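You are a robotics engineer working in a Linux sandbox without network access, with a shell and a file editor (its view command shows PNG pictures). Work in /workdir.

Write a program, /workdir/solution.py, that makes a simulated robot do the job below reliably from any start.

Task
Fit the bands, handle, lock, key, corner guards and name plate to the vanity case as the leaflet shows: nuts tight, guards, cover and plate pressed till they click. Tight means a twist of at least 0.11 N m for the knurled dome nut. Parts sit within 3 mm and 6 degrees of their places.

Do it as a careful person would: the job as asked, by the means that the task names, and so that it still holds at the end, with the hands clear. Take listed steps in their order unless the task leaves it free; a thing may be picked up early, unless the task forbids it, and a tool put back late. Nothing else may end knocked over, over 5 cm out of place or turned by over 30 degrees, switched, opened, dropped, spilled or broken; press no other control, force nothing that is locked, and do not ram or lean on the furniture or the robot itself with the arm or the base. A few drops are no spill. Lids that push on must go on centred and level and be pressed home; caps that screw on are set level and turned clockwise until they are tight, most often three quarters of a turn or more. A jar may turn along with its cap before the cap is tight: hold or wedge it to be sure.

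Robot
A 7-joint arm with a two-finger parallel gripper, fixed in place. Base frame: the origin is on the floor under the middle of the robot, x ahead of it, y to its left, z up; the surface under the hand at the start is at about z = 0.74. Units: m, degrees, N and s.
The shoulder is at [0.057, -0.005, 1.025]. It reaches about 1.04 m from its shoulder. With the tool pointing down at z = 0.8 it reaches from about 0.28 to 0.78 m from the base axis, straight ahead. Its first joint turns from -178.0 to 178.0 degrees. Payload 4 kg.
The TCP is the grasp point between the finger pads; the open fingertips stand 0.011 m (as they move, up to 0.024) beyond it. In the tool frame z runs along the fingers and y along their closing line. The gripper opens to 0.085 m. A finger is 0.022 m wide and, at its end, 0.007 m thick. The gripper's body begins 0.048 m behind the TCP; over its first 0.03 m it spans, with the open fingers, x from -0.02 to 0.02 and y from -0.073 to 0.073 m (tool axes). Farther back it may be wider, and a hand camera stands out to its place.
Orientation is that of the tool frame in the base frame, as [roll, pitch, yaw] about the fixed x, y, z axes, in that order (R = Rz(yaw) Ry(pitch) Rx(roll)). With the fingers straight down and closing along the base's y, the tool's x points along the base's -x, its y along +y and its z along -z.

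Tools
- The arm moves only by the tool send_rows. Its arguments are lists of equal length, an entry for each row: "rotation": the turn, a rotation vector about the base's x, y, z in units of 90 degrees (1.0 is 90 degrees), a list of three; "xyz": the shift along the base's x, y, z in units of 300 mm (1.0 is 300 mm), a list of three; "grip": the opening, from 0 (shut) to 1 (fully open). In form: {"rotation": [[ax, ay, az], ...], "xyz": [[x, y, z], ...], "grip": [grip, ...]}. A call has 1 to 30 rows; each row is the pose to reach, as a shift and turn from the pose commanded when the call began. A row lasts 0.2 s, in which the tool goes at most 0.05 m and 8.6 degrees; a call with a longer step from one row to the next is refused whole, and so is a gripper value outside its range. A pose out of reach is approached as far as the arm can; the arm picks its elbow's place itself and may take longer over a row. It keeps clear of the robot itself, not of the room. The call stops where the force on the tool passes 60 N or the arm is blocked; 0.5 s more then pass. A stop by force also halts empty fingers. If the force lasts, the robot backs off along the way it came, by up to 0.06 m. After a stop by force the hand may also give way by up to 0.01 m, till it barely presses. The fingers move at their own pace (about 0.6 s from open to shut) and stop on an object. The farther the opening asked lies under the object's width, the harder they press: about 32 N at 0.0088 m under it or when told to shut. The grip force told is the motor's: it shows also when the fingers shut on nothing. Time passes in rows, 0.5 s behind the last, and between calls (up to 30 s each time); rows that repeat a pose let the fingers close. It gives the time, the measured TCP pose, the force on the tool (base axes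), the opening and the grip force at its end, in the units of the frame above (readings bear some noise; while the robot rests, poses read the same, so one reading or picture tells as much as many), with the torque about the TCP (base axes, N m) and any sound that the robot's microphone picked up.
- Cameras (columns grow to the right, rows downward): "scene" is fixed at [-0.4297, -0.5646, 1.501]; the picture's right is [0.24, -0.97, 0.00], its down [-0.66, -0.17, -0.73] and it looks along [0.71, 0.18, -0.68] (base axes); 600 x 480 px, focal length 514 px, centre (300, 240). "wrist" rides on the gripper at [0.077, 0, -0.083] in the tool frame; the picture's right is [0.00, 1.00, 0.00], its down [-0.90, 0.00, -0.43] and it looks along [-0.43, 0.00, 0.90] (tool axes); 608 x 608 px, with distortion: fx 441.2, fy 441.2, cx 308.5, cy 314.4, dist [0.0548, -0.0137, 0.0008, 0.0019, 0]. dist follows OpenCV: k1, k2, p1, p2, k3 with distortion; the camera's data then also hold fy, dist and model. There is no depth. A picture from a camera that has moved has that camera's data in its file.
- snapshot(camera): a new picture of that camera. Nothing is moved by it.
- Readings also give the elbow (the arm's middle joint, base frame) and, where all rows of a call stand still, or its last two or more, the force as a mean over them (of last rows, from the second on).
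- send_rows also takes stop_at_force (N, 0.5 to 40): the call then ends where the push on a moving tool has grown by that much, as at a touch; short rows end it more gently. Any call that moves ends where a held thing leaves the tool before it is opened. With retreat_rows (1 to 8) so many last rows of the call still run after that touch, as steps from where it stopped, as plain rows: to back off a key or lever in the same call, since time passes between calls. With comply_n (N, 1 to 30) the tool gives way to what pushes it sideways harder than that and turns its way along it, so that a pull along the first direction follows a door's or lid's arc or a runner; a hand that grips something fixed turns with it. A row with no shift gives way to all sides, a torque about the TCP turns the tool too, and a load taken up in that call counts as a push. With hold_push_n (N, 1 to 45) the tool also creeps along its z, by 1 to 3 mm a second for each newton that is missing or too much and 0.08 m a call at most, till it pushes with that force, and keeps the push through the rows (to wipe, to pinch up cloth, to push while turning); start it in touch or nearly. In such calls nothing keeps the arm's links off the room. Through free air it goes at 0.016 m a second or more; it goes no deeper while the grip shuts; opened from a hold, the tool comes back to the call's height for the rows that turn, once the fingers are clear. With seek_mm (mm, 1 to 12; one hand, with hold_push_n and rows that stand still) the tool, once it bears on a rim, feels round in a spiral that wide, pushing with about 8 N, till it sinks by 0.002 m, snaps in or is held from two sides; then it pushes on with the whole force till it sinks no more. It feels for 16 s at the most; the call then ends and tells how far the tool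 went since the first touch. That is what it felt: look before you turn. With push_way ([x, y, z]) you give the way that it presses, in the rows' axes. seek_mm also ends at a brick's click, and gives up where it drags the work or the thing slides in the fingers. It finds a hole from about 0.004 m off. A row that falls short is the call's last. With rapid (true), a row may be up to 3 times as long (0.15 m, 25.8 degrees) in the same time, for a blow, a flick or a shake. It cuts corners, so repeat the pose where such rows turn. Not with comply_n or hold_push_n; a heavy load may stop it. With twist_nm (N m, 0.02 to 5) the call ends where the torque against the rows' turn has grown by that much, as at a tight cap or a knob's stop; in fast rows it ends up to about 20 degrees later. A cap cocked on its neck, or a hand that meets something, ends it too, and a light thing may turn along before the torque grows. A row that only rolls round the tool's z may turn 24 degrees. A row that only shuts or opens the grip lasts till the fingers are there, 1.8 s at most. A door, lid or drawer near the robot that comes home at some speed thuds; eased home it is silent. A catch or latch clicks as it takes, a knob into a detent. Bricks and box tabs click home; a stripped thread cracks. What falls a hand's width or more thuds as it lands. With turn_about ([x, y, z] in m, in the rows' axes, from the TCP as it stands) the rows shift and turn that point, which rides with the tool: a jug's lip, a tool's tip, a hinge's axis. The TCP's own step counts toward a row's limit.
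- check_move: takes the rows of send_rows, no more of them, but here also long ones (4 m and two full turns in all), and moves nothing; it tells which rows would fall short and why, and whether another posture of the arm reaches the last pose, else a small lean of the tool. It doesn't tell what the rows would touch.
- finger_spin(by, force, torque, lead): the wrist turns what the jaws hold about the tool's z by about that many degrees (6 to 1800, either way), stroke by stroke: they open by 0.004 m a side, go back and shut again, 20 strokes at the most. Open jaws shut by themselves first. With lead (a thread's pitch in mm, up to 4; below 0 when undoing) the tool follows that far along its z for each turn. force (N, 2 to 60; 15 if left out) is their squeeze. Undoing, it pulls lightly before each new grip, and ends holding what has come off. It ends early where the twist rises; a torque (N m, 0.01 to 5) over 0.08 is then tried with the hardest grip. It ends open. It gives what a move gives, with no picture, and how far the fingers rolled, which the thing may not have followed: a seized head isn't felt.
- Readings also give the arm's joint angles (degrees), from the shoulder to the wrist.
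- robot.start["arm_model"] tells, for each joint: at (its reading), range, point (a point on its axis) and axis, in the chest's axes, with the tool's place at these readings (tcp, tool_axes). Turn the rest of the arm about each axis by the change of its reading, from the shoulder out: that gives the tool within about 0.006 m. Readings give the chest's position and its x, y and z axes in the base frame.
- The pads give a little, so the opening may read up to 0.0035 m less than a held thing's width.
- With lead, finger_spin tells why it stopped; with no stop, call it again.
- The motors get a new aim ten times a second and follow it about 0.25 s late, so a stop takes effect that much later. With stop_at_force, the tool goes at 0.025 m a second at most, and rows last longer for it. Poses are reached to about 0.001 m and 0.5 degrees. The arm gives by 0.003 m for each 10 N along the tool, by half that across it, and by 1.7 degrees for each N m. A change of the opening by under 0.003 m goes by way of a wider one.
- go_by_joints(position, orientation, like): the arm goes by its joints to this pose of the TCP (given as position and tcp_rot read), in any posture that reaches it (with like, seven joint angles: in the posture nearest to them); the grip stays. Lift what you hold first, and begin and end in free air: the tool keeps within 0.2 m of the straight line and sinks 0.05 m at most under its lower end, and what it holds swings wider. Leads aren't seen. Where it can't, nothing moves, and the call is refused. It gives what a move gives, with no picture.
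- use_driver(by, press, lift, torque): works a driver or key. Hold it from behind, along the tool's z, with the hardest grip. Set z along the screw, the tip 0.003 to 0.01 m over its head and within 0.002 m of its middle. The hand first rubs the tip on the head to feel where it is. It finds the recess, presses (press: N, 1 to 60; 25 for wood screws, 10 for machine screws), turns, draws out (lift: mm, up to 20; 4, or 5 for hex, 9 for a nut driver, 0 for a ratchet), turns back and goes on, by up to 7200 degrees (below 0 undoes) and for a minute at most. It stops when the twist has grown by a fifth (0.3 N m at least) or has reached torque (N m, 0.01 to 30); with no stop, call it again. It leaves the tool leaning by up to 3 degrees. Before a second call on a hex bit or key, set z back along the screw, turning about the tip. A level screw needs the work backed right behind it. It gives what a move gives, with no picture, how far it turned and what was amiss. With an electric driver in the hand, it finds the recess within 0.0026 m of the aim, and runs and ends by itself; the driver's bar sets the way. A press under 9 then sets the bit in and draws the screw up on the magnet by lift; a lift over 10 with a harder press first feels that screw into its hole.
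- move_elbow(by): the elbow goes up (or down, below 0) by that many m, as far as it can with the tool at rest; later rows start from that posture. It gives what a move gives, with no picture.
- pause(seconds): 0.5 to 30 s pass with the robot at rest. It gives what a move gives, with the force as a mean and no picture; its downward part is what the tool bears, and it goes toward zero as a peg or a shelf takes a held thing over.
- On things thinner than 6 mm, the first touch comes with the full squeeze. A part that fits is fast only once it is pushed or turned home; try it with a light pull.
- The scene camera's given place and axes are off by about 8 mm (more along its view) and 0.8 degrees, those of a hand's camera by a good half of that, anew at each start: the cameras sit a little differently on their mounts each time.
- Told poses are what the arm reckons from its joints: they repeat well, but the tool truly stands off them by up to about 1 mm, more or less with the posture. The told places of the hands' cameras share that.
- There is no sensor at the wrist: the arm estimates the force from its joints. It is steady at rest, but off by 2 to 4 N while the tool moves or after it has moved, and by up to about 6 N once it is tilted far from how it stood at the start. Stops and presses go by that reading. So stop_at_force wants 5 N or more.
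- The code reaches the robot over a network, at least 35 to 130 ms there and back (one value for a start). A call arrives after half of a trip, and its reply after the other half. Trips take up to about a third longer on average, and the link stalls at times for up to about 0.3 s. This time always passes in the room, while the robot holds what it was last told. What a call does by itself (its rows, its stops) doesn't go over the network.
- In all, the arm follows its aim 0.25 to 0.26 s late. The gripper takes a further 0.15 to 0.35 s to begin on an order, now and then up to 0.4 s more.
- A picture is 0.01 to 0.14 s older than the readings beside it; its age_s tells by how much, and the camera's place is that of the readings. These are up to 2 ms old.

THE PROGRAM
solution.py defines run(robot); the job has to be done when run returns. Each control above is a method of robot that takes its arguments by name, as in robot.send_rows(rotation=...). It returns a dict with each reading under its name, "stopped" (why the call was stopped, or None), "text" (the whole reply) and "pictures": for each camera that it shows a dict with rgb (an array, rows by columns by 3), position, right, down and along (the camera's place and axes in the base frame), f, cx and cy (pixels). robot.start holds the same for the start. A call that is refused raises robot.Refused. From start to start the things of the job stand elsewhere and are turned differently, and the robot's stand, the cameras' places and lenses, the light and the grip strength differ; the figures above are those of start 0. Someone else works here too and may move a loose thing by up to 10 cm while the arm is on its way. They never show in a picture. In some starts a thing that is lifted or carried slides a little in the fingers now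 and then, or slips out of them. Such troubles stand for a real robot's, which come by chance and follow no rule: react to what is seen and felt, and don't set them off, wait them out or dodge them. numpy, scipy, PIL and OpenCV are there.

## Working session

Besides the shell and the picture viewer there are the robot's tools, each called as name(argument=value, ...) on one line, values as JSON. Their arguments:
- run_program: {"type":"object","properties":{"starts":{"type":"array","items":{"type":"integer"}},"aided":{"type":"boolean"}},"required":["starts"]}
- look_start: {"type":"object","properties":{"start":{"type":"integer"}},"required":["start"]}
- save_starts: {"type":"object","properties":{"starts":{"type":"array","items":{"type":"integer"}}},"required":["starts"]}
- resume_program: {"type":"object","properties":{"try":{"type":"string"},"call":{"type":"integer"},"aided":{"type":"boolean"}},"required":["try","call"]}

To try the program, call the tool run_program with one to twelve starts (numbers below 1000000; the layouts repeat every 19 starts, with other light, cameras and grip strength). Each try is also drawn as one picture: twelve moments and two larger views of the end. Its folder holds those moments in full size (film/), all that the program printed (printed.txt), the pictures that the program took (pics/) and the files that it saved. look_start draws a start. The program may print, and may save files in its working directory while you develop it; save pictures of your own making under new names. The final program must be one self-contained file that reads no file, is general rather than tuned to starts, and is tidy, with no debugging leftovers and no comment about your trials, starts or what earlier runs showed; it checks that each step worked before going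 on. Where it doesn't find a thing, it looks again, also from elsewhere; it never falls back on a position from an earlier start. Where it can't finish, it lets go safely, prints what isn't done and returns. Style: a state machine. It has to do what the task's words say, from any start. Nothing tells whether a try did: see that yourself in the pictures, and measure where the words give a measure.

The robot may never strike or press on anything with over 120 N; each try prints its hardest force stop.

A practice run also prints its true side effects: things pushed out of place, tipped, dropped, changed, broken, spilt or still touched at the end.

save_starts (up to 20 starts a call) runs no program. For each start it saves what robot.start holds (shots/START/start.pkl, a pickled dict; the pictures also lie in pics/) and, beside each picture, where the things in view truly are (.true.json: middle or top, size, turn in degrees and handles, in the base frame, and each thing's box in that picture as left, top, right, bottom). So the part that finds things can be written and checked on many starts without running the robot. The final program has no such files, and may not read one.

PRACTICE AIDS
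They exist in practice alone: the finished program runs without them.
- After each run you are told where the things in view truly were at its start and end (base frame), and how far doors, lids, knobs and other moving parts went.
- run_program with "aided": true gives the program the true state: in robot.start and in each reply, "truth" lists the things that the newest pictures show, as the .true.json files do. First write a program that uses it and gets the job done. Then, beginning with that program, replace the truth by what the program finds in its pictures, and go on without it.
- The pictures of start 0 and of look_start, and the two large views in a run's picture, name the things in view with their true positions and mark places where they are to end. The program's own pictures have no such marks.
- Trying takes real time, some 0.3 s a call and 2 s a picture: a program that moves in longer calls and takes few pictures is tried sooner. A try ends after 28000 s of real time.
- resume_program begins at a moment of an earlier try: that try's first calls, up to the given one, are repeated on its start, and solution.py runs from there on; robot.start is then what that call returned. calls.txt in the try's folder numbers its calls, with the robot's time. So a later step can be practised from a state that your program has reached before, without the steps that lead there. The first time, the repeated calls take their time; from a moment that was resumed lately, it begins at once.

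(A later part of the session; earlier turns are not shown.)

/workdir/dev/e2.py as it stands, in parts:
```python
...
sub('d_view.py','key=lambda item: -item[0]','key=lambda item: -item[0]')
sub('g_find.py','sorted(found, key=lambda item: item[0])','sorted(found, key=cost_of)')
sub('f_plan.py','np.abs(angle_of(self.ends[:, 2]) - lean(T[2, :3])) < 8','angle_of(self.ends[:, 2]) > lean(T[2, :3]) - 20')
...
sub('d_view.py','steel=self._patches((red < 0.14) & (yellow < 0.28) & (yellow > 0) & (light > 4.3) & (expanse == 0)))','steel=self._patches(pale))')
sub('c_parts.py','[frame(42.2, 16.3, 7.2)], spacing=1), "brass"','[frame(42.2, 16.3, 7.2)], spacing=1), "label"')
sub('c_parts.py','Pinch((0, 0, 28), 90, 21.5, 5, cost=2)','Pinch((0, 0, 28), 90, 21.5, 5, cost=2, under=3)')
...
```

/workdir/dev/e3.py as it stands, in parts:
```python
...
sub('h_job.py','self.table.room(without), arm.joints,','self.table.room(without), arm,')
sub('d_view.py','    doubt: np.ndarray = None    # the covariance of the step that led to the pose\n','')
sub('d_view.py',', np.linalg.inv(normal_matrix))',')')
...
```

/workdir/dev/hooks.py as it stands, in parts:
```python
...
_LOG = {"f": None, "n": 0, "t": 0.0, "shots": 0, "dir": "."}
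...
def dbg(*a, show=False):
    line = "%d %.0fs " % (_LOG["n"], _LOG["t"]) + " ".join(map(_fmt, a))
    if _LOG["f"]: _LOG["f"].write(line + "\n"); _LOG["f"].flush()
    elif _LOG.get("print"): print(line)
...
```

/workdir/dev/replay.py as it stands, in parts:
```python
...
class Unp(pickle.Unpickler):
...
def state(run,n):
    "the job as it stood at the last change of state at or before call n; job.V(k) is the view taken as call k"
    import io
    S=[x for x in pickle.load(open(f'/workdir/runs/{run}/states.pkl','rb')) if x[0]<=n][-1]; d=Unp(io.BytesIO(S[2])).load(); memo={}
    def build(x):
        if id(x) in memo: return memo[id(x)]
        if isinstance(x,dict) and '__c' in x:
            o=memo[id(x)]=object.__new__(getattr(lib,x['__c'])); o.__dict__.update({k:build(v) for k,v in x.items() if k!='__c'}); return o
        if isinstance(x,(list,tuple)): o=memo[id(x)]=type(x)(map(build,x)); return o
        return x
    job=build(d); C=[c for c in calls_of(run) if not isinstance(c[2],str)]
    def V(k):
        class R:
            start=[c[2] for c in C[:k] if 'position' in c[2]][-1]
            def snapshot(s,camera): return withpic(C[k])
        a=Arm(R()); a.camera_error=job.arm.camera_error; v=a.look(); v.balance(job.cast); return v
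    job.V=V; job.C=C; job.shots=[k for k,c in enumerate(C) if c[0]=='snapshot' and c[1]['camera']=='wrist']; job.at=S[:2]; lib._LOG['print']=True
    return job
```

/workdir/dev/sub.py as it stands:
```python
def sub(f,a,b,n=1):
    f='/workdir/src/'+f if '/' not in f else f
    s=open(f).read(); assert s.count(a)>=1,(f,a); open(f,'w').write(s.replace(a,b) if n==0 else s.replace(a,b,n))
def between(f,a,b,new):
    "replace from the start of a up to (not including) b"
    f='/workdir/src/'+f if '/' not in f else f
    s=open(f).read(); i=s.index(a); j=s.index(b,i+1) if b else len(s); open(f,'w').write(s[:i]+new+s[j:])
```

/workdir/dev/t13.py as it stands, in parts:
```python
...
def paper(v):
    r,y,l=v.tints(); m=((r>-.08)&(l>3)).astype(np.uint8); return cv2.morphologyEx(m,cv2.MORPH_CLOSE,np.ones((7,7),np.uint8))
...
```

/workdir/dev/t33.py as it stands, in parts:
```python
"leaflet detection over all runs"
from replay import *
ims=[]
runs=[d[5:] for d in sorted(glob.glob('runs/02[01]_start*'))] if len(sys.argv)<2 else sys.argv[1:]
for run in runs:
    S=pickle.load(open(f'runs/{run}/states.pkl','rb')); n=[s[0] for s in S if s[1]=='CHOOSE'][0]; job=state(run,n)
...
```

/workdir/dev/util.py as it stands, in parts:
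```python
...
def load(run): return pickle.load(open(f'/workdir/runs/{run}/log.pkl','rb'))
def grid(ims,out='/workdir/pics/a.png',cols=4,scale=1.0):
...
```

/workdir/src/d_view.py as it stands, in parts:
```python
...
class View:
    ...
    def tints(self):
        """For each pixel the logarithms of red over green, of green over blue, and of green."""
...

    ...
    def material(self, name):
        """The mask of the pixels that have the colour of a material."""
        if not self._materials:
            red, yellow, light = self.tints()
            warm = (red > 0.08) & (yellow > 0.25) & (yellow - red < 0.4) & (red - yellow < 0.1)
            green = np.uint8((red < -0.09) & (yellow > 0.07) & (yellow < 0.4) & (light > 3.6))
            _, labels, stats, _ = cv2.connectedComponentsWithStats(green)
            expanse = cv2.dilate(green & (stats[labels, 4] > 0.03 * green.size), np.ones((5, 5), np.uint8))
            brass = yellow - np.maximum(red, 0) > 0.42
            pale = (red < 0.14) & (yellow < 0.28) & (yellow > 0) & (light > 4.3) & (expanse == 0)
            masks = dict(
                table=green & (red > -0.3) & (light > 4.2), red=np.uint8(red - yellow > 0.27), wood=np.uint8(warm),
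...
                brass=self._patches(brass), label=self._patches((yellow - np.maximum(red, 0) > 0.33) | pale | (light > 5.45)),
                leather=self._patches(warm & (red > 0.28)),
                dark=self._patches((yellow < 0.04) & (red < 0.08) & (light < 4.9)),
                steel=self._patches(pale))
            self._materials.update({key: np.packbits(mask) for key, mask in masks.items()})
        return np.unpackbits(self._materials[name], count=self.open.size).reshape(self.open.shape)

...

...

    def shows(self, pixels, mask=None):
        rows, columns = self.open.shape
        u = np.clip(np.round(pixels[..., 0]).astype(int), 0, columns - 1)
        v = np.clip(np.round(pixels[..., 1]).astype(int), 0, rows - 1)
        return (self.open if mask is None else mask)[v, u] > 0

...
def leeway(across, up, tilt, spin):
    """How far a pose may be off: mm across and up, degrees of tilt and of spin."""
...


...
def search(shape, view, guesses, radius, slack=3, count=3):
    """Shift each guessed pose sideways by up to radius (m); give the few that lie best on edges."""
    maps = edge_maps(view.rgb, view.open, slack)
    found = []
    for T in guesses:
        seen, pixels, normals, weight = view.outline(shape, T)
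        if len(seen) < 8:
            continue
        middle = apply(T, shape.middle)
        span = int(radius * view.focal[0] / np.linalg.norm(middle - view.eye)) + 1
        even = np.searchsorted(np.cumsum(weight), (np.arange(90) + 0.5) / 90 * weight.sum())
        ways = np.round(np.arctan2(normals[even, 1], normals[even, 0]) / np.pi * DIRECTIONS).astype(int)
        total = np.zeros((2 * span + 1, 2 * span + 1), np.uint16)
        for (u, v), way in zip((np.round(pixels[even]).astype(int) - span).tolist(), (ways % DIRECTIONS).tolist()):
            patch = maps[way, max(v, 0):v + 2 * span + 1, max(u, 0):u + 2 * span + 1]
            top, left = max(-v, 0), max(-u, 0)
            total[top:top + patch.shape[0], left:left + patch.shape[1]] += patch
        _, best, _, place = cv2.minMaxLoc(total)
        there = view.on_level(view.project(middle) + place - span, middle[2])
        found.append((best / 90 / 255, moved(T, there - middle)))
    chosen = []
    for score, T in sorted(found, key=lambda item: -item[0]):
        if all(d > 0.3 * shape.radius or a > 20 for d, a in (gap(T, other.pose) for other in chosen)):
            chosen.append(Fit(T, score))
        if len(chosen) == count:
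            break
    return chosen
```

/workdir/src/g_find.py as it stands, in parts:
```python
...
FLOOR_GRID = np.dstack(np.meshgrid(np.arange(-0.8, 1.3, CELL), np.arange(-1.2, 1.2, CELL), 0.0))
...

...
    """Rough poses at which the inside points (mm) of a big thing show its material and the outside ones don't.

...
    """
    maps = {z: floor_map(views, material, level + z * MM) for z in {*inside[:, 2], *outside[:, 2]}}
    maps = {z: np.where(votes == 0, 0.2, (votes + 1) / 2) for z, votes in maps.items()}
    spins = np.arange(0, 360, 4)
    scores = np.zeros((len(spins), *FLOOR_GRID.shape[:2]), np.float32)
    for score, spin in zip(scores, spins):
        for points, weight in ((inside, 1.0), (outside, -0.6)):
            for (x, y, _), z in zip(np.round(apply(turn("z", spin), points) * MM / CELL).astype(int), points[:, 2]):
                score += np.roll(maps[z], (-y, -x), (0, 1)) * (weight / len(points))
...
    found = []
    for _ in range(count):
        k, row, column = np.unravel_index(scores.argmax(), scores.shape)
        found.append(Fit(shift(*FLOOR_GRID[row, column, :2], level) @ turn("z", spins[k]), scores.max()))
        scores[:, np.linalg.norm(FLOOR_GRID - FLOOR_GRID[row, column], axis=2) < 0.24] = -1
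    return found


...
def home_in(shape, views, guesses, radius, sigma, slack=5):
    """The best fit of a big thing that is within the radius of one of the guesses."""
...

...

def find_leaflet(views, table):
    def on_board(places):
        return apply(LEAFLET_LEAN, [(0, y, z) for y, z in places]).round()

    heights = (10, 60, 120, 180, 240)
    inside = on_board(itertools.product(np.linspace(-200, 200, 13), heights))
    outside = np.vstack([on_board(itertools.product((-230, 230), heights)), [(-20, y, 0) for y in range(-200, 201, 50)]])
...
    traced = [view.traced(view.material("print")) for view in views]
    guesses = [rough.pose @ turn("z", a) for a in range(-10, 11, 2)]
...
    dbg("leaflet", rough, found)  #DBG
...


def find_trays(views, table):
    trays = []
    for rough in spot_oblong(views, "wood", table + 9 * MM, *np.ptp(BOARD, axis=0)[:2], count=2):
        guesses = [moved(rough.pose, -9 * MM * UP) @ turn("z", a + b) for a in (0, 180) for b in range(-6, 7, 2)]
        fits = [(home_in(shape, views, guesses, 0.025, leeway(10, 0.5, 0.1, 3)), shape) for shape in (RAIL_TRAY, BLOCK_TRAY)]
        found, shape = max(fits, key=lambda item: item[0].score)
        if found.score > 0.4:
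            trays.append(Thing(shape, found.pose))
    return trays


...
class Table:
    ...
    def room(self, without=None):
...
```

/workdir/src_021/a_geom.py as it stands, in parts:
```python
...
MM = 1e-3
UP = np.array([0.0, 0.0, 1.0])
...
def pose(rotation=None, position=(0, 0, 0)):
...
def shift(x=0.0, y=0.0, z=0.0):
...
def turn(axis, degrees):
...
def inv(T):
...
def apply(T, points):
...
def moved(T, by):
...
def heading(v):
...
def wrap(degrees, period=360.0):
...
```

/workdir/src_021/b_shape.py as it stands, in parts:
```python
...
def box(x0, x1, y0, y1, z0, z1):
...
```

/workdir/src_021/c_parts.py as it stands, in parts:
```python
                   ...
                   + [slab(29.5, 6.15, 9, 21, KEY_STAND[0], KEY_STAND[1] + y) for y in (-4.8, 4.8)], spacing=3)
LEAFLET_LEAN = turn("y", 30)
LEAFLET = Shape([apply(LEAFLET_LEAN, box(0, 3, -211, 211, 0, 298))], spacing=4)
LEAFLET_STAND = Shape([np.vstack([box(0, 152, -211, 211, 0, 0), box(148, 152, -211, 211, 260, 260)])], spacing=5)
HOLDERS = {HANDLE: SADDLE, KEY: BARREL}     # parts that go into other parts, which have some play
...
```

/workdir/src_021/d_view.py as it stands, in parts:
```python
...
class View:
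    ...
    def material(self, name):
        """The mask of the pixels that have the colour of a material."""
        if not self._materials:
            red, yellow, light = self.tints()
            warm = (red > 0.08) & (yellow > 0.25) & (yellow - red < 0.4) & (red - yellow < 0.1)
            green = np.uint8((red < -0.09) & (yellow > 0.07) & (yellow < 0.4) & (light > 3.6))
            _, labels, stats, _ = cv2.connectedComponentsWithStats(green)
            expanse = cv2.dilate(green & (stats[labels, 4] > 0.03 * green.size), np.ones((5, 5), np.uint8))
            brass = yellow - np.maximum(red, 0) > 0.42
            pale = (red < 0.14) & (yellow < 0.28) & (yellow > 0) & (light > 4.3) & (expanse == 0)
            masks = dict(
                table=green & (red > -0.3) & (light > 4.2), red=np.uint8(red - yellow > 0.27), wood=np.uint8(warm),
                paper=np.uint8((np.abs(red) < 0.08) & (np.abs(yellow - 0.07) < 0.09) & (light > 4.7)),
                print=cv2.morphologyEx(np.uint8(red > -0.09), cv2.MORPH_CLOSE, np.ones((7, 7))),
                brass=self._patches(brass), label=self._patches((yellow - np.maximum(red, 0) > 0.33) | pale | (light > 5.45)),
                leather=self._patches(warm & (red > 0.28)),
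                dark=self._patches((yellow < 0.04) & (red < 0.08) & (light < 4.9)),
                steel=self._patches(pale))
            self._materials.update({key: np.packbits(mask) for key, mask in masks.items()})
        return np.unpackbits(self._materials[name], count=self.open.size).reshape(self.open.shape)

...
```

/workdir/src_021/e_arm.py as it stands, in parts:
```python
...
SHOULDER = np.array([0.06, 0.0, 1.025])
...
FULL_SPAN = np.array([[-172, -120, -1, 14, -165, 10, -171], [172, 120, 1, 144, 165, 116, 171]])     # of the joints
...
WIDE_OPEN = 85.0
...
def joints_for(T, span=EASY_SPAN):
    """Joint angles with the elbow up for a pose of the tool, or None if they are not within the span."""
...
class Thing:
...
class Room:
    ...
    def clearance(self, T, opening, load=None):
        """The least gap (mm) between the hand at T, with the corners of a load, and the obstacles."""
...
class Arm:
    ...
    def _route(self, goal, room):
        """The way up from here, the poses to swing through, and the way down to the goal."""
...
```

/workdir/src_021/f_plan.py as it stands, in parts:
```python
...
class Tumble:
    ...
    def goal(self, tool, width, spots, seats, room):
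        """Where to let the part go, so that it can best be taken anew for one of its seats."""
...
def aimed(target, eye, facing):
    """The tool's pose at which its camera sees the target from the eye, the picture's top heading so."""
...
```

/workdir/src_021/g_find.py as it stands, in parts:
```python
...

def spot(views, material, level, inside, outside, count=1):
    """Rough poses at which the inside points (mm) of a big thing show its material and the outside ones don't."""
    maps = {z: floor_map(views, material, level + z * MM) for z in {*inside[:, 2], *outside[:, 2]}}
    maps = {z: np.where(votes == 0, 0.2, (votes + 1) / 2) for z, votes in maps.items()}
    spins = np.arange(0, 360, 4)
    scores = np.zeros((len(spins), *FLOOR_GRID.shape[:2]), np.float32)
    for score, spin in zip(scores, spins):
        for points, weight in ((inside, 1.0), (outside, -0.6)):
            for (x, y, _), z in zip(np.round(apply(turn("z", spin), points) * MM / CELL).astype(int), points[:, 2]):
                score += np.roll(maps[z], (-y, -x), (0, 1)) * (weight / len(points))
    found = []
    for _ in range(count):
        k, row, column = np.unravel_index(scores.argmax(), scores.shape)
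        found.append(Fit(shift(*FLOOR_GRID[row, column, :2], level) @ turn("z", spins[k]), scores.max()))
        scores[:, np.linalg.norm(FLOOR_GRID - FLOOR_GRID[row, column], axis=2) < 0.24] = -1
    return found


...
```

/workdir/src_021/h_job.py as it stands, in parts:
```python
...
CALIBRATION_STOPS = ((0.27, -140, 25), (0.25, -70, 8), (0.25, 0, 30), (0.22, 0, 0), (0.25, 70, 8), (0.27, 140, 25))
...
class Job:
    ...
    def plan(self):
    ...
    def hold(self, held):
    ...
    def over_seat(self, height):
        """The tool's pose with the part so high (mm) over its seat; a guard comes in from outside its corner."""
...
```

View /workdir/pics/a.png

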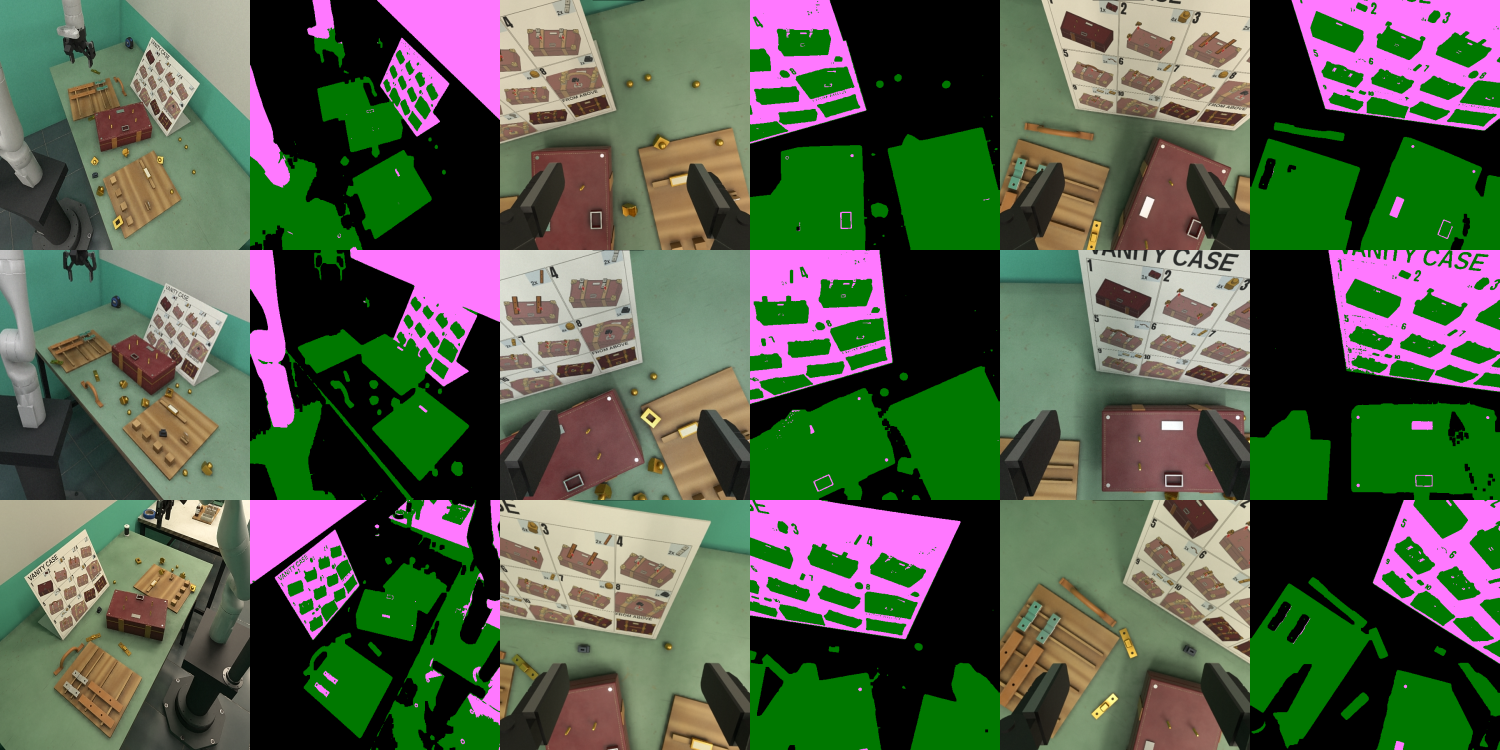

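```bash
cd /workdir && cat > /tmp/p.py <<'E'
from sub import *
sub('d_view.py','''                paper=np.uint8((np.abs(red) < 0.08) & (np.abs(yellow - 0.07) < 0.09) & (light > 4.7)),
                print=cv2.morphologyEx(np.uint8(red > -0.09), cv2.MORPH_CLOSE, np.ones((7, 7))),
''','''                print=self._sheets((np.abs(red) < 0.08) & (np.abs(yellow - 0.07) < 0.1) & (light > 4.5), red - yellow > 0.1),
''')
sub('d_view.py','''    def shows(self''','''    def _sheets(self, paper, ink):
        """The mask of the big patches of paper that have drawings on them."""
        sheets = np.zeros_like(self.whole)
        for line in cv2.findContours(np.uint8(paper), cv2.RETR_EXTERNAL, cv2.CHAIN_APPROX_SIMPLE)[0]:
            if cv2.contourArea(line) > 0.004 * paper.size:
                sheet = cv2.fillConvexPoly(np.zeros_like(sheets), cv2.convexHull(line), 1) > 0
                sheets[sheet] |= ink[sheet].mean() > 0.05 and (paper | ink)[sheet].mean() > 0.75
        return sheets

    def shows(self''')
between('g_find.py','def find_leaflet','def find_trays','''def find_leaflet(views, table):
    def on_board(places):
        return apply(LEAFLET_LEAN, [(0, y, z) for y, z in places]).round()

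    heights = (10, 60, 120, 180, 240)
    inside = on_board(itertools.product(np.linspace(-200, 200, 13), heights))
    outside = np.vstack([on_board(itertools.product((-230, 230), heights)), [(-20, y, 0) for y in range(-200, 201, 50)]])
    rough, = spot(views, "print", table, inside, outside, facing=70)
    traced = [view.traced(view.material("print")) for view in views]
    guesses = [rough.pose @ turn("z", a) for a in range(-10, 11, 2)]
    found = home_in(LEAFLET, traced, guesses, 0.04, leeway(20, 0.3, 0.05, 3), 9)
    dbg("leaflet", rough, found)  #DBG
    return [Thing(LEAFLET_STAND, found.pose if found.score > 0.2 else rough.pose)] if rough.score > 0.3 else []


''')
sub('g_find.py','''def spot(views, material, level, inside, outside, count=1):
    """Rough poses at which the inside points (mm) of a big thing show its material and the outside ones don't."""
''','''def spot(views, material, level, inside, outside, count=1, facing=180):
    """Rough poses at which the inside points (mm) of a big thing show its material and the outside ones don't.

    The thing's x points away from the robot, to within facing degrees.
    """
''')
sub('g_find.py','''    found = []
    for _ in range(count):
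        k, row''','''        score[np.abs(wrap(heading((FLOOR_GRID - SHOULDER).T).T - spin)) > facing] = -1
    found = []
    for _ in range(count):
        k, row''')
E
./py /tmp/p.py; ./py dev/t33.py | grep leaflet
```

```text
0 0s leaflet Fit(0.47 0 [620.0 -510.0 740.2 y-48.0 t0.0]) Fit(0.32 2026 [618.8 -512.5 740.8 y-48.1 t0.0])
0 0s leaflet Fit(0.24 0 [580.00 -690.00 740.06 | 0.0 0.0 16.0]) Fit(0.15 1992 [693.0 -688.1 740.1 y49.4 t0.0])
0 0s leaflet Fit(0.31 0 [590.0 -540.0 740.6 y-40.0 t0.0]) Fit(0.00 1753 [630.7 -554.7 740.6 y-50.1 t0.0])
0 0s leaflet Fit(0.62 0 [620.0 -480.0 740.1 y-44.0 t0.0]) Fit(0.53 1976 [608.6 -478.5 740.6 y-43.1 t0.0])
0 0s leaflet Fit(0.23 0 [760.0 -510.0 739.6 y-104.0 t0.0]) Fit(0.07 2178 [747.5 -569.1 739.6 y-123.4 t0.0])
0 0s leaflet Fit(0.64 0 [760.00 -30.00 740.02 | 0.0 0.0 0.0]) Fit(0.46 2486 [749.95 -20.61 745.30 | 0.1 0.7 0.7])
0 0s leaflet Fit(0.38 0 [590.0 -550.0 739.9 y-44.0 t0.0]) Fit(0.18 1822 [551.8 -589.6 739.9 y-44.2 t0.0])
0 0s leaflet Fit(0.65 0 [740.00 260.00 740.33 | 0.0 0.0 4.0]) Fit(0.41 2213 [726.04 272.27 744.30 | -0.1 0.3 2.3])
0 0s leaflet Fit(0.50 0 [530.0 -530.0 740.7 y-44.0 t0.0]) Fit(0.48 2540 [509.6 -538.4 741.4 y-41.6 t0.0])
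0 0s leaflet Fit(0.42 0 [580.0 -520.0 739.3 y-48.0 t0.0]) Fit(0.18 2059 [573.4 -511.2 739.3 y-44.6 t0.0])
0 0s leaflet Fit(0.24 0 [630.00 -640.00 739.39 | 0.0 0.0 12.0]) Fit(0.01 2184 [673.8 -671.7 739.4 y28.0 t0.0])
0 0s leaflet Fit(0.61 0 [610.0 -490.0 739.7 y-40.0 t0.0]) Fit(0.52 1976 [608.8 -478.6 740.1 y-43.1 t0.0])
0 0s leaflet Fit(0.14 0 [1040.00 320.00 739.79 | 0.0 0.0 16.0]) Fit(0.00 150 [1057.37 350.66 739.79 | 0.0 -0.0 6.0])
0 0s leaflet Fit(0.45 0 [580.0 -510.0 740.0 y-40.0 t0.0]) Fit(0.17 1980 [555.2 -526.6 740.0 y-47.7 t0.0])
0 0s leaflet Fit(0.51 0 [520.0 -520.0 739.5 y-48.0 t0.0]) Fit(0.45 2795 [506.8 -523.8 745.0 y-44.8 t0.5])
0 0s leaflet Fit(0.66 0 [480.0 -570.0 741.4 y-48.0 t0.0]) Fit(0.54 2503 [478.1 -553.6 746.4 y-48.4 t0.7])
0 0s leaflet Fit(0.40 0 [550.0 -600.0 740.3 y-36.0 t0.0]) Fit(0.44 1444 [574.1 -596.7 740.6 y-44.4 t0.0])
0 0s leaflet Fit(0.27 0 [660.00 -650.00 739.61 | 0.0 0.0 20.0]) Fit(0.15 1511 [743.8 -660.7 739.6 y49.1 t0.0])
0 0s leaflet Fit(0.14 0 [1060.00 240.00 739.70 | 0.0 0.0 8.0]) Fit(0.00 107 [1080.03 268.65 739.70 | 0.0 0.0 -2.0])
0 0s leaflet Fit(0.48 0 [460.0 -590.0 740.4 y-52.0 t0.0]) Fit(0.56 2030 [457.1 -576.8 739.9 y-52.9 t0.1])
```

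View /workdir/pics/a.png

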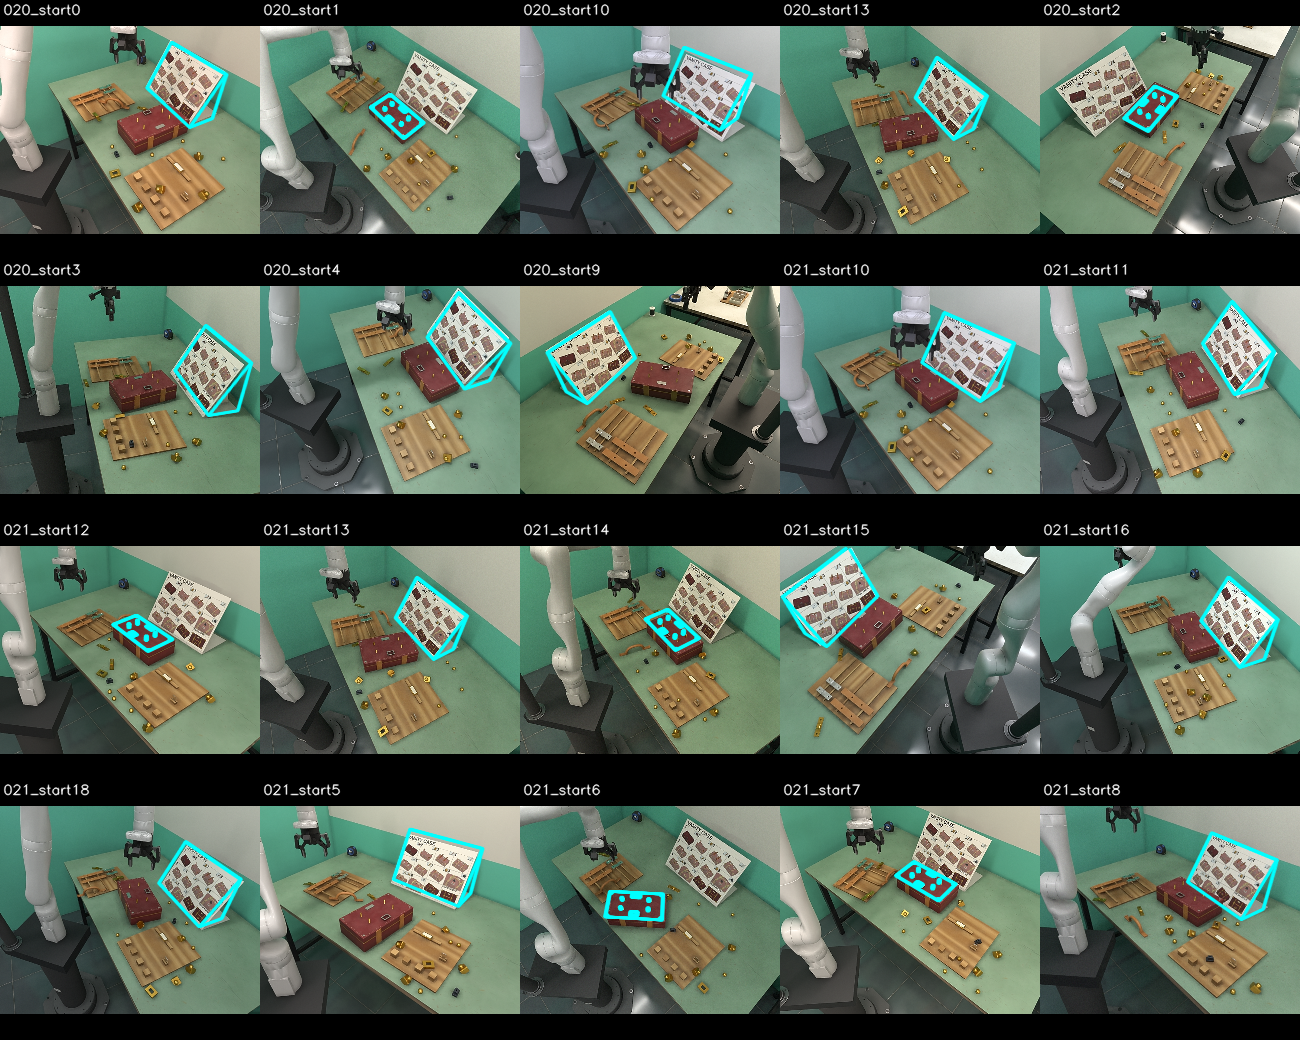

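```bash
cd /workdir && cat > /tmp/a.py <<'E'
from replay import *
ims=[]
for run in ('021_start14','021_start7','020_start1'):
    S=pickle.load(open(f'runs/{run}/states.pkl','rb')); n=[s[0] for s in S if s[1]=='CHOOSE'][0]; job=state(run,n)
    vs=[job.V(k) for k in job.shots if k<=n][6:9]
    for v in vs:
        red,yellow,light=v.tints(); paper=(np.abs(red) < 0.08) & (np.abs(yellow - 0.07) < 0.1) & (light > 4.5); ink=red - yellow > 0.1
        ims.append(cv2.resize(v.rgb,(230,230),interpolation=cv2.INTER_AREA)); ims.append(cv2.resize(np.dstack([ink*255,paper*160,v.material('print')*255]).astype(np.uint8),(230,230),interpolation=cv2.INTER_AREA))
        m=cv2.morphologyEx(np.uint8(paper),cv2.MORPH_CLOSE,np.ones((61,61)))>0
        if m.sum()>20000: print(run,[np.percentile(x[m&paper],(5,50,95)).round(2) for x in (red,yellow,light)],[np.percentile(x[m&~paper],(10,50,90)).round(2) for x in (red,yellow,light)])
grid(ims,cols=6)
E
./py /tmp/a.py
```

```text
021_start14 [array([-0.03,  0.02,  0.05]), array([0.1 , 0.12, 0.16]), array([4.7 , 5.26, 5.31])] [array([-0.05,  0.21,  0.4 ]), array([0.1 , 0.13, 0.31]), array([3.87, 4.63, 4.88])]
021_start14 [array([-0.01,  0.02,  0.04]), array([0.09, 0.12, 0.14]), array([4.89, 5.21, 5.31])] [array([0.1 , 0.22, 0.35]), array([0.11, 0.13, 0.32]), array([3.94, 4.55, 4.78])]
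021_start14 [array([-0.05,  0.02,  0.03]), array([0.06, 0.12, 0.14]), array([4.69, 5.21, 5.3 ])] [array([0.03, 0.19, 0.29]), array([0.11, 0.15, 0.35]), array([4.31, 4.62, 4.83])]
021_start7 [array([-0.03,  0.03,  0.05]), array([0.1 , 0.12, 0.14]), array([4.59, 5.23, 5.33])] [array([0.03, 0.22, 0.47]), array([0.08, 0.14, 0.36]), array([3.84, 4.63, 4.9 ])]
021_start7 [array([-0.02,  0.02,  0.04]), array([0.09, 0.12, 0.14]), array([4.56, 5.27, 5.39])] [array([0.01, 0.21, 0.37]), array([0.1 , 0.14, 0.34]), array([3.89, 4.62, 4.91])]
020_start1 [array([-0.02,  0.03,  0.05]), array([0.1 , 0.12, 0.13]), array([4.65, 5.39, 5.46])] [array([0.1 , 0.23, 0.35]), array([0.1 , 0.13, 0.33]), array([4.1 , 4.75, 4.98])]
020_start1 [array([-0.02,  0.03,  0.04]), array([0.08, 0.12, 0.14]), array([4.59, 5.36, 5.45])] [array([0.1 , 0.25, 0.55]), array([0.07, 0.12, 0.26]), array([3.97, 4.7 , 4.94])]
```

View /workdir/pics/a.png

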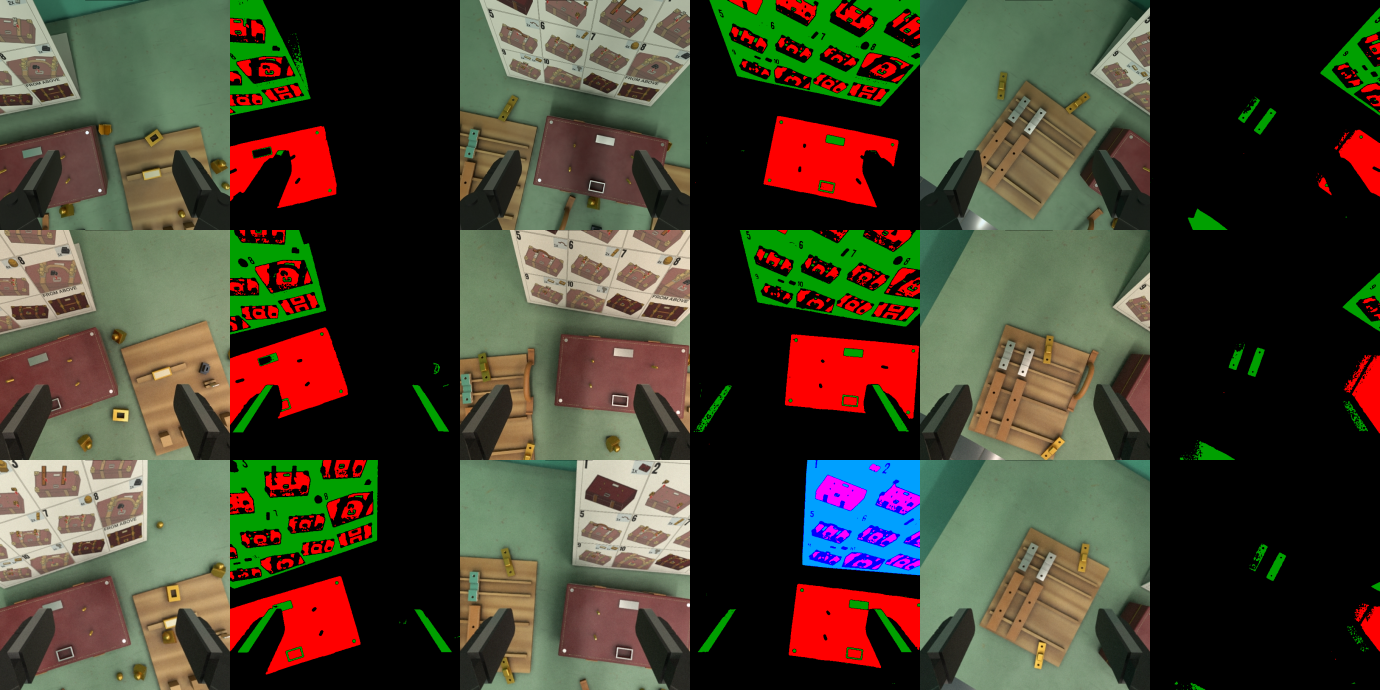

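```bash
cd /workdir && cat > /tmp/p.py <<'E'
from sub import *
sub('d_view.py','''self._sheets((np.abs(red) < 0.08) & (np.abs(yellow - 0.07) < 0.1) & (light > 4.5), red - yellow > 0.1),''','''self._sheets(paper, red > 0.08),''')
sub('d_view.py','''            masks = dict(''','''            paper = (np.abs(red) <= 0.08) & (np.abs(yellow - 0.11) < 0.1) & (light > 4.7)
            masks = dict(''')
sub('c_parts.py','LEAFLET_LEAN = turn("y", 30)','LEAFLET_LEAN = shift(z=6) @ turn("y", 30)')
E
./py /tmp/p.py; ./py dev/t33.py | grep leaflet
```

```text
0 0s leaflet Fit(0.91 0 [620.0 -510.0 740.2 y-48.0 t0.0]) Fit(0.74 2000 [619.2 -510.7 739.5 y-48.3 t0.1])
0 0s leaflet Fit(0.93 0 [510.0 -600.0 740.1 y-44.0 t0.0]) Fit(0.82 1848 [506.8 -598.0 738.9 y-43.1 t0.1])
0 0s leaflet Fit(0.98 0 [510.0 -540.0 740.6 y-40.0 t0.0]) Fit(0.75 2332 [508.9 -538.0 738.7 y-41.7 t0.0])
0 0s leaflet Fit(0.99 0 [620.0 -480.0 740.1 y-44.0 t0.0]) Fit(0.82 1977 [607.1 -478.4 738.9 y-43.2 t0.1])
0 0s leaflet Fit(0.90 0 [690.0 -420.0 739.6 y-52.0 t0.0]) Fit(0.46 1996 [684.7 -413.5 738.8 y-52.4 t0.1])
0 0s leaflet Fit(1.00 0 [760.00 -20.00 740.02 | 0.0 0.0 0.0]) Fit(0.59 2476 [747.56 -19.86 743.51 | 0.0 0.5 0.7])
0 0s leaflet Fit(0.89 0 [600.0 -540.0 739.9 y-44.0 t0.0]) Fit(0.67 1971 [591.2 -547.2 738.9 y-44.2 t0.0])
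0 0s leaflet Fit(0.93 0 [730.00 270.00 740.33 | 0.0 0.0 4.0]) Fit(0.65 2193 [724.50 272.78 742.33 | -0.1 0.3 2.2])
0 0s leaflet Fit(0.98 0 [510.0 -540.0 740.7 y-40.0 t0.0]) Fit(0.76 2331 [508.7 -538.0 739.1 y-41.7 t0.1])
0 0s leaflet Fit(0.98 0 [560.0 -530.0 739.3 y-44.0 t0.0]) Fit(0.83 2028 [559.7 -523.3 738.2 y-44.5 t0.1])
0 0s leaflet Fit(0.82 0 [600.0 -580.0 739.4 y-44.0 t0.0]) Fit(0.86 1685 [595.5 -567.3 738.1 y-44.4 t0.1])
0 0s leaflet Fit(0.99 0 [610.0 -480.0 739.7 y-44.0 t0.0]) Fit(0.80 1974 [607.1 -478.5 738.4 y-43.1 t0.1])
0 0s leaflet Fit(0.86 0 [700.0 -450.0 739.8 y-44.0 t0.0]) Fit(0.74 1991 [702.6 -438.7 738.8 y-45.4 t0.1])
0 0s leaflet Fit(0.96 0 [590.0 -500.0 740.0 y-48.0 t0.0]) Fit(0.52 1887 [590.7 -504.0 740.5 y-44.6 t0.1])
0 0s leaflet Fit(0.99 0 [510.0 -530.0 739.5 y-44.0 t0.0]) Fit(0.64 2789 [506.0 -521.9 742.6 y-44.7 t0.4])
0 0s leaflet Fit(0.95 0 [480.0 -560.0 741.4 y-48.0 t0.0]) Fit(0.72 2575 [477.3 -551.7 740.9 y-48.4 t0.3])
0 0s leaflet Fit(0.80 0 [580.0 -590.0 740.3 y-44.0 t0.0]) Fit(0.83 1439 [572.3 -596.3 739.4 y-44.4 t0.0])
0 0s leaflet Fit(0.87 0 [560.0 -580.0 739.6 y-40.0 t0.0]) Fit(0.77 1451 [568.9 -569.7 738.4 y-46.0 t0.1])
0 0s leaflet Fit(0.82 0 [630.0 -560.0 739.7 y-48.0 t0.0]) Fit(0.73 1852 [631.2 -559.9 739.2 y-48.9 t0.0])
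0 0s leaflet Fit(0.99 0 [460.0 -590.0 740.4 y-52.0 t0.0]) Fit(0.74 1906 [456.2 -576.4 739.9 y-53.0 t0.1])
```

View /workdir/pics/a.png

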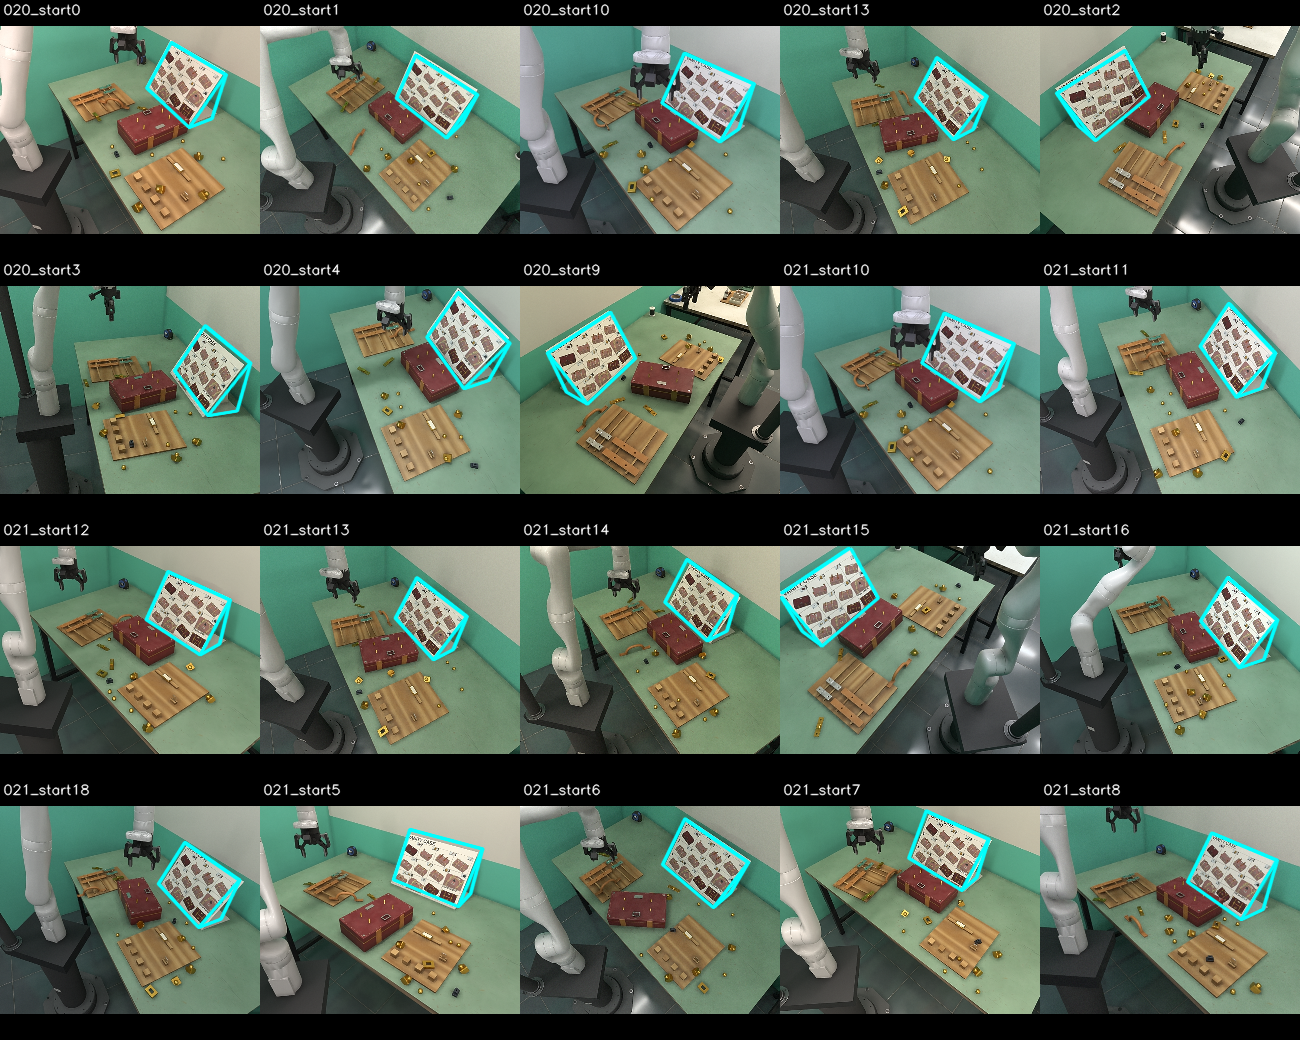

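```bash
cd /workdir && cat > /tmp/p.py <<'E'
from sub import *
sub('c_parts.py','box(148, 152, -211, 211, 260, 260)','box(145, 152, -211, 211, 265, 265)')
sub('c_parts.py','box(0, 152, -211, 211, 0, 0)','box(-4, 152, -211, 211, 0, 0)')
sub('g_find.py','found.pose if found.score > 0.2 else rough.pose)] if rough.score > 0.3','found.pose if found.score > 0.3 else rough.pose)] if rough.score > 0.4')
sub('/workdir/dev/replay.py','''    return job
''','''    if run<'022' and job.table is not None:
        f=f'/workdir/runs/{run}/leaflet.npy'
        if not os.path.exists(f): lib._LOG['print']=False; np.save(f,find_leaflet([V(k) for k in job.shots if k<=34],job.table.level)[0].pose); lib._LOG['print']=True
        job.table.fixtures[1:]=[Thing(LEAFLET_STAND,np.load(f))]
    return job
''')
E
./py /tmp/p.py; grep -h " stock " runs/021_start*/log.txt | grep -E "stock [0-9]" | cut -c1-40 | tr '\n' ';'; cat dev/t28.py dev/t27.py
```

```text
34 55s stock 2 2 19 ;34 57s stock 2 2 19 ;34 57s stock 2 2 19 ;34 57s stock 2 2 19 ;34 57s stock 2 2 19 ;34 55s stock 2 2 18 ;34 59s stock 2 2 19 ;34 57s stock 2 2 18 ;34 58s stock 2 2 19 ;34 58s stock 2 2 19 ;34 56s stock 2 2 18 ;34 59s stock 2 2 19 ;from t24 import *
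# plan for every recorded PLAN state of a run
for run in sys.argv[1:]:
  for n,name,_ in pickle.load(open(f'/workdir/runs/{run}/states.pkl','rb')):
    if name=='PICK':
        job=state(run,n); old=job.grasp; job.part.failed=[]; lib._LOG['print']=False; t=time.time(); job.plan(); g=job.grasp; lib._LOG['print']=True
        dbg(n,job.part.kind.name,float(old.pinch.width),old.tool,'->',float(g.pinch.width),g.tool,'%.1f'%g.cost,job.step is None,'%.1fs'%(time.time()-t))
from replay import *
import time
for run,n in (('020_start3',36),('020_start13',143),('020_start9',302)):
    job=state(run,n); arm=job.arm; room=job.table.room()
    dbg(run,job.at,arm.aim,arm.joints,room.clearance(arm.aim,arm.opening,arm.load))
    part=job.part
    if job.held is None: goal=viewpoint(apply(part.pose,part.shape.corners),0.165+.8*part.shape.radius,job.table.room(part),arm.joints,[(arm.aim@CAMERA_MOUNT)[:3,3]])
    else: goal=job.over_seat(part.kind.entry+45)
    t=time.time()
    try: up,stops,down=arm._route(goal,room); dbg(' goal',goal,joints_for(goal,FULL_SPAN),len(up),up[-1],len(stops),len(down),down[0],time.time()-t)
    except Setback as e: print(e,time.time()-t)
```

```bash
cd /workdir && cat > dev/t34.py <<'E'
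"replan + route test for all recorded picks; prints only oddities"
from replay import *
import time
for run in sys.argv[1:]:
  out=[]; t0=time.time()
  for n,name,_ in pickle.load(open(f'/workdir/runs/{run}/states.pkl','rb')):
    if name=='CALIBRATE':
        job=state(run,n); case,room=job.table.case.pose,job.table.room(); c=0
        for distance, facing, tilt in CALIBRATION_STOPS:
            facing += heading(case[:3, 3] - SHOULDER)
            poses = [aimed(case[:3, 3], case[:3, 3] + d * (turn("z", facing) @ turn("y", a))[:3, 2], facing) for d in (distance, distance + 0.05) for a in (tilt, tilt - 12, tilt + 12)]
            c+=any(joints_for(T) is not None and room.clearance(T, WIDE_OPEN) > 45 for T in poses)
        out.append('calib %d'%c)
    if name=='PICK':
        job=state(run,n); old,oldstep=job.grasp,job.step; job.part.failed=[]; lib._LOG['print']=False; arm=job.arm; part=job.part
        try:
            job.plan(); g=job.grasp
            if g.cost>old.cost+1.5 or (job.step is None)!=(oldstep is None): out.append('%d %s %.1f%s->%.1f%s'%(n,part.kind.name,old.cost,'i'*(oldstep is None),g.cost,'i'*(job.step is None)))
            arm.reading=dict(arm.reading,gripper_width=g.opening*MM); pre=part.pose@g.tool@shift(z=-.035)
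            arm._route(pre,job.table.room())
            job.table.loose.remove(part); job.hold(inv(g.tool)); arm.aim=moved(part.pose@g.tool,.03*UP); arm.reading['joint angles']=joints_for(arm.aim,FULL_SPAN)
            arm._route(job.over_seat(part.kind.entry+45) if job.step else moved(g.goal@g.tool,.035*UP),job.table.room())
        except Setback as e: out.append('%d %s FAIL %s'%(n,part.kind.name,e))
  print(run,'%.0fs'%(time.time()-t0),'; '.join(out),flush=True)
E
(./py dev/t34.py 020_start{0,1,2,3,4,9} 021_start{5,6,7} > /tmp/o1 2>&1 &  ./py dev/t34.py 021_start{8,10,11,12,13,14,15,16,18} > /tmp/o2 2>&1; wait); cat /tmp/o1 /tmp/o2
```

```text
020_start0 23s calib 6
020_start1 36s calib 6
020_start2 15s calib 6; 302 bridge 1.6->1.4i
020_start3 1s calib 6
020_start4 25s calib 6; 203 corner guard 3.6->5.5
020_start9 32s calib 6
021_start5 18s calib 6
021_start6 28s calib 6
021_start7 19s calib 6
021_start8 16s calib 6
021_start10 15s calib 6
021_start11 11s calib 6
021_start12 10s calib 6; 298 band 4.2i->0.0; 311 band 4.4i->0.0; 327 band 5.4i->0.0; 343 band 5.6i->0.0
021_start13 30s calib 6
021_start14 46s calib 6
021_start15 14s calib 6
021_start16 9s calib 6
021_start18 3s calib 6
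```

```bash
cd /workdir && cat > /tmp/a.py <<'E'
import pickle,glob
for f in sorted(glob.glob('runs/0[12][089]_start*/calls.pkl')):
    C=pickle.load(open(f,'rb')); last=None; out=[]
    for i,c in enumerate(C):
        if isinstance(c[2],dict):
            T=c[2].get('truth') or []
            if isinstance(T,dict): T=T.get('things',[])
            for t in T:
                if 'key' in t['name']:
                    s=(t['centre'],t['yaw'],t['tilt'])
                    if s!=last: out.append((i,s)); last=s
    print(f,out[-3:])
E
python3 /tmp/a.py; tail -5 runs/021_start6/printed.txt; tail -3 runs/021_start6/calls.txt
```

```text
runs/010_start6/calls.pkl [(0, ([0.105, -0.586, 0.767], -135.0, 2))]
runs/018_start0/calls.pkl [(145, ([0.404, -0.443, 0.867], -47.0, 1)), (146, ([0.404, -0.442, 0.853], -47.0, 1)), (148, ([0.403, -0.444, 0.853], -47.0, 5))]
runs/018_start3/calls.pkl [(212, ([0.534, -0.052, 0.853], 10.0, 1)), (214, ([0.534, -0.054, 0.853], 10.0, 5)), (215, ([0.534, -0.052, 0.853], 10.0, 1))]
runs/018_start6/calls.pkl [(171, ([0.304, -0.283, 0.868], -90.0, 2)), (172, ([0.304, -0.283, 0.853], -90.0, 2)), (174, ([0.305, -0.283, 0.853], -91.0, 4))]
runs/020_start0/calls.pkl [(878, ([0.405, -0.441, 0.867], -46.0, 1)), (879, ([0.405, -0.441, 0.853], -46.0, 1)), (881, ([0.406, -0.44, 0.853], -47.0, 5))]
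runs/020_start1/calls.pkl [(0, ([0.07, -0.621, 0.767], -135.0, 2))]
runs/020_start10/calls.pkl [(0, ([0.042, -0.58, 0.767], -132.0, 2))]
runs/020_start13/calls.pkl [(0, ([0.106, -0.593, 0.767], -136.0, 2))]
runs/020_start2/calls.pkl [(759, ([0.481, -0.339, 0.867], -135.0, 1)), (760, ([0.48, -0.339, 0.862], -135.0, 1)), (761, ([0.48, -0.339, 0.853], -135.0, 1))]
runs/020_start3/calls.pkl [(0, ([0.439, -0.34, 0.767], -90.0, 2))]
runs/020_start4/calls.pkl [(902, ([0.38, -0.472, 0.853], 51.0, 2)), (904, ([0.381, -0.474, 0.853], 51.0, 2)), (905, ([0.38, -0.472, 0.853], 51.0, 5))]
runs/020_start9/calls.pkl [(920, ([0.479, 0.117, 0.868], 20.0, 2)), (921, ([0.479, 0.116, 0.853], 20.0, 2)), (923, ([0.479, 0.116, 0.853], 20.0, 0))]
951 1883.3 s send_rows
952 1883.4 s snapshot
953 1887.3 s send_rows
```

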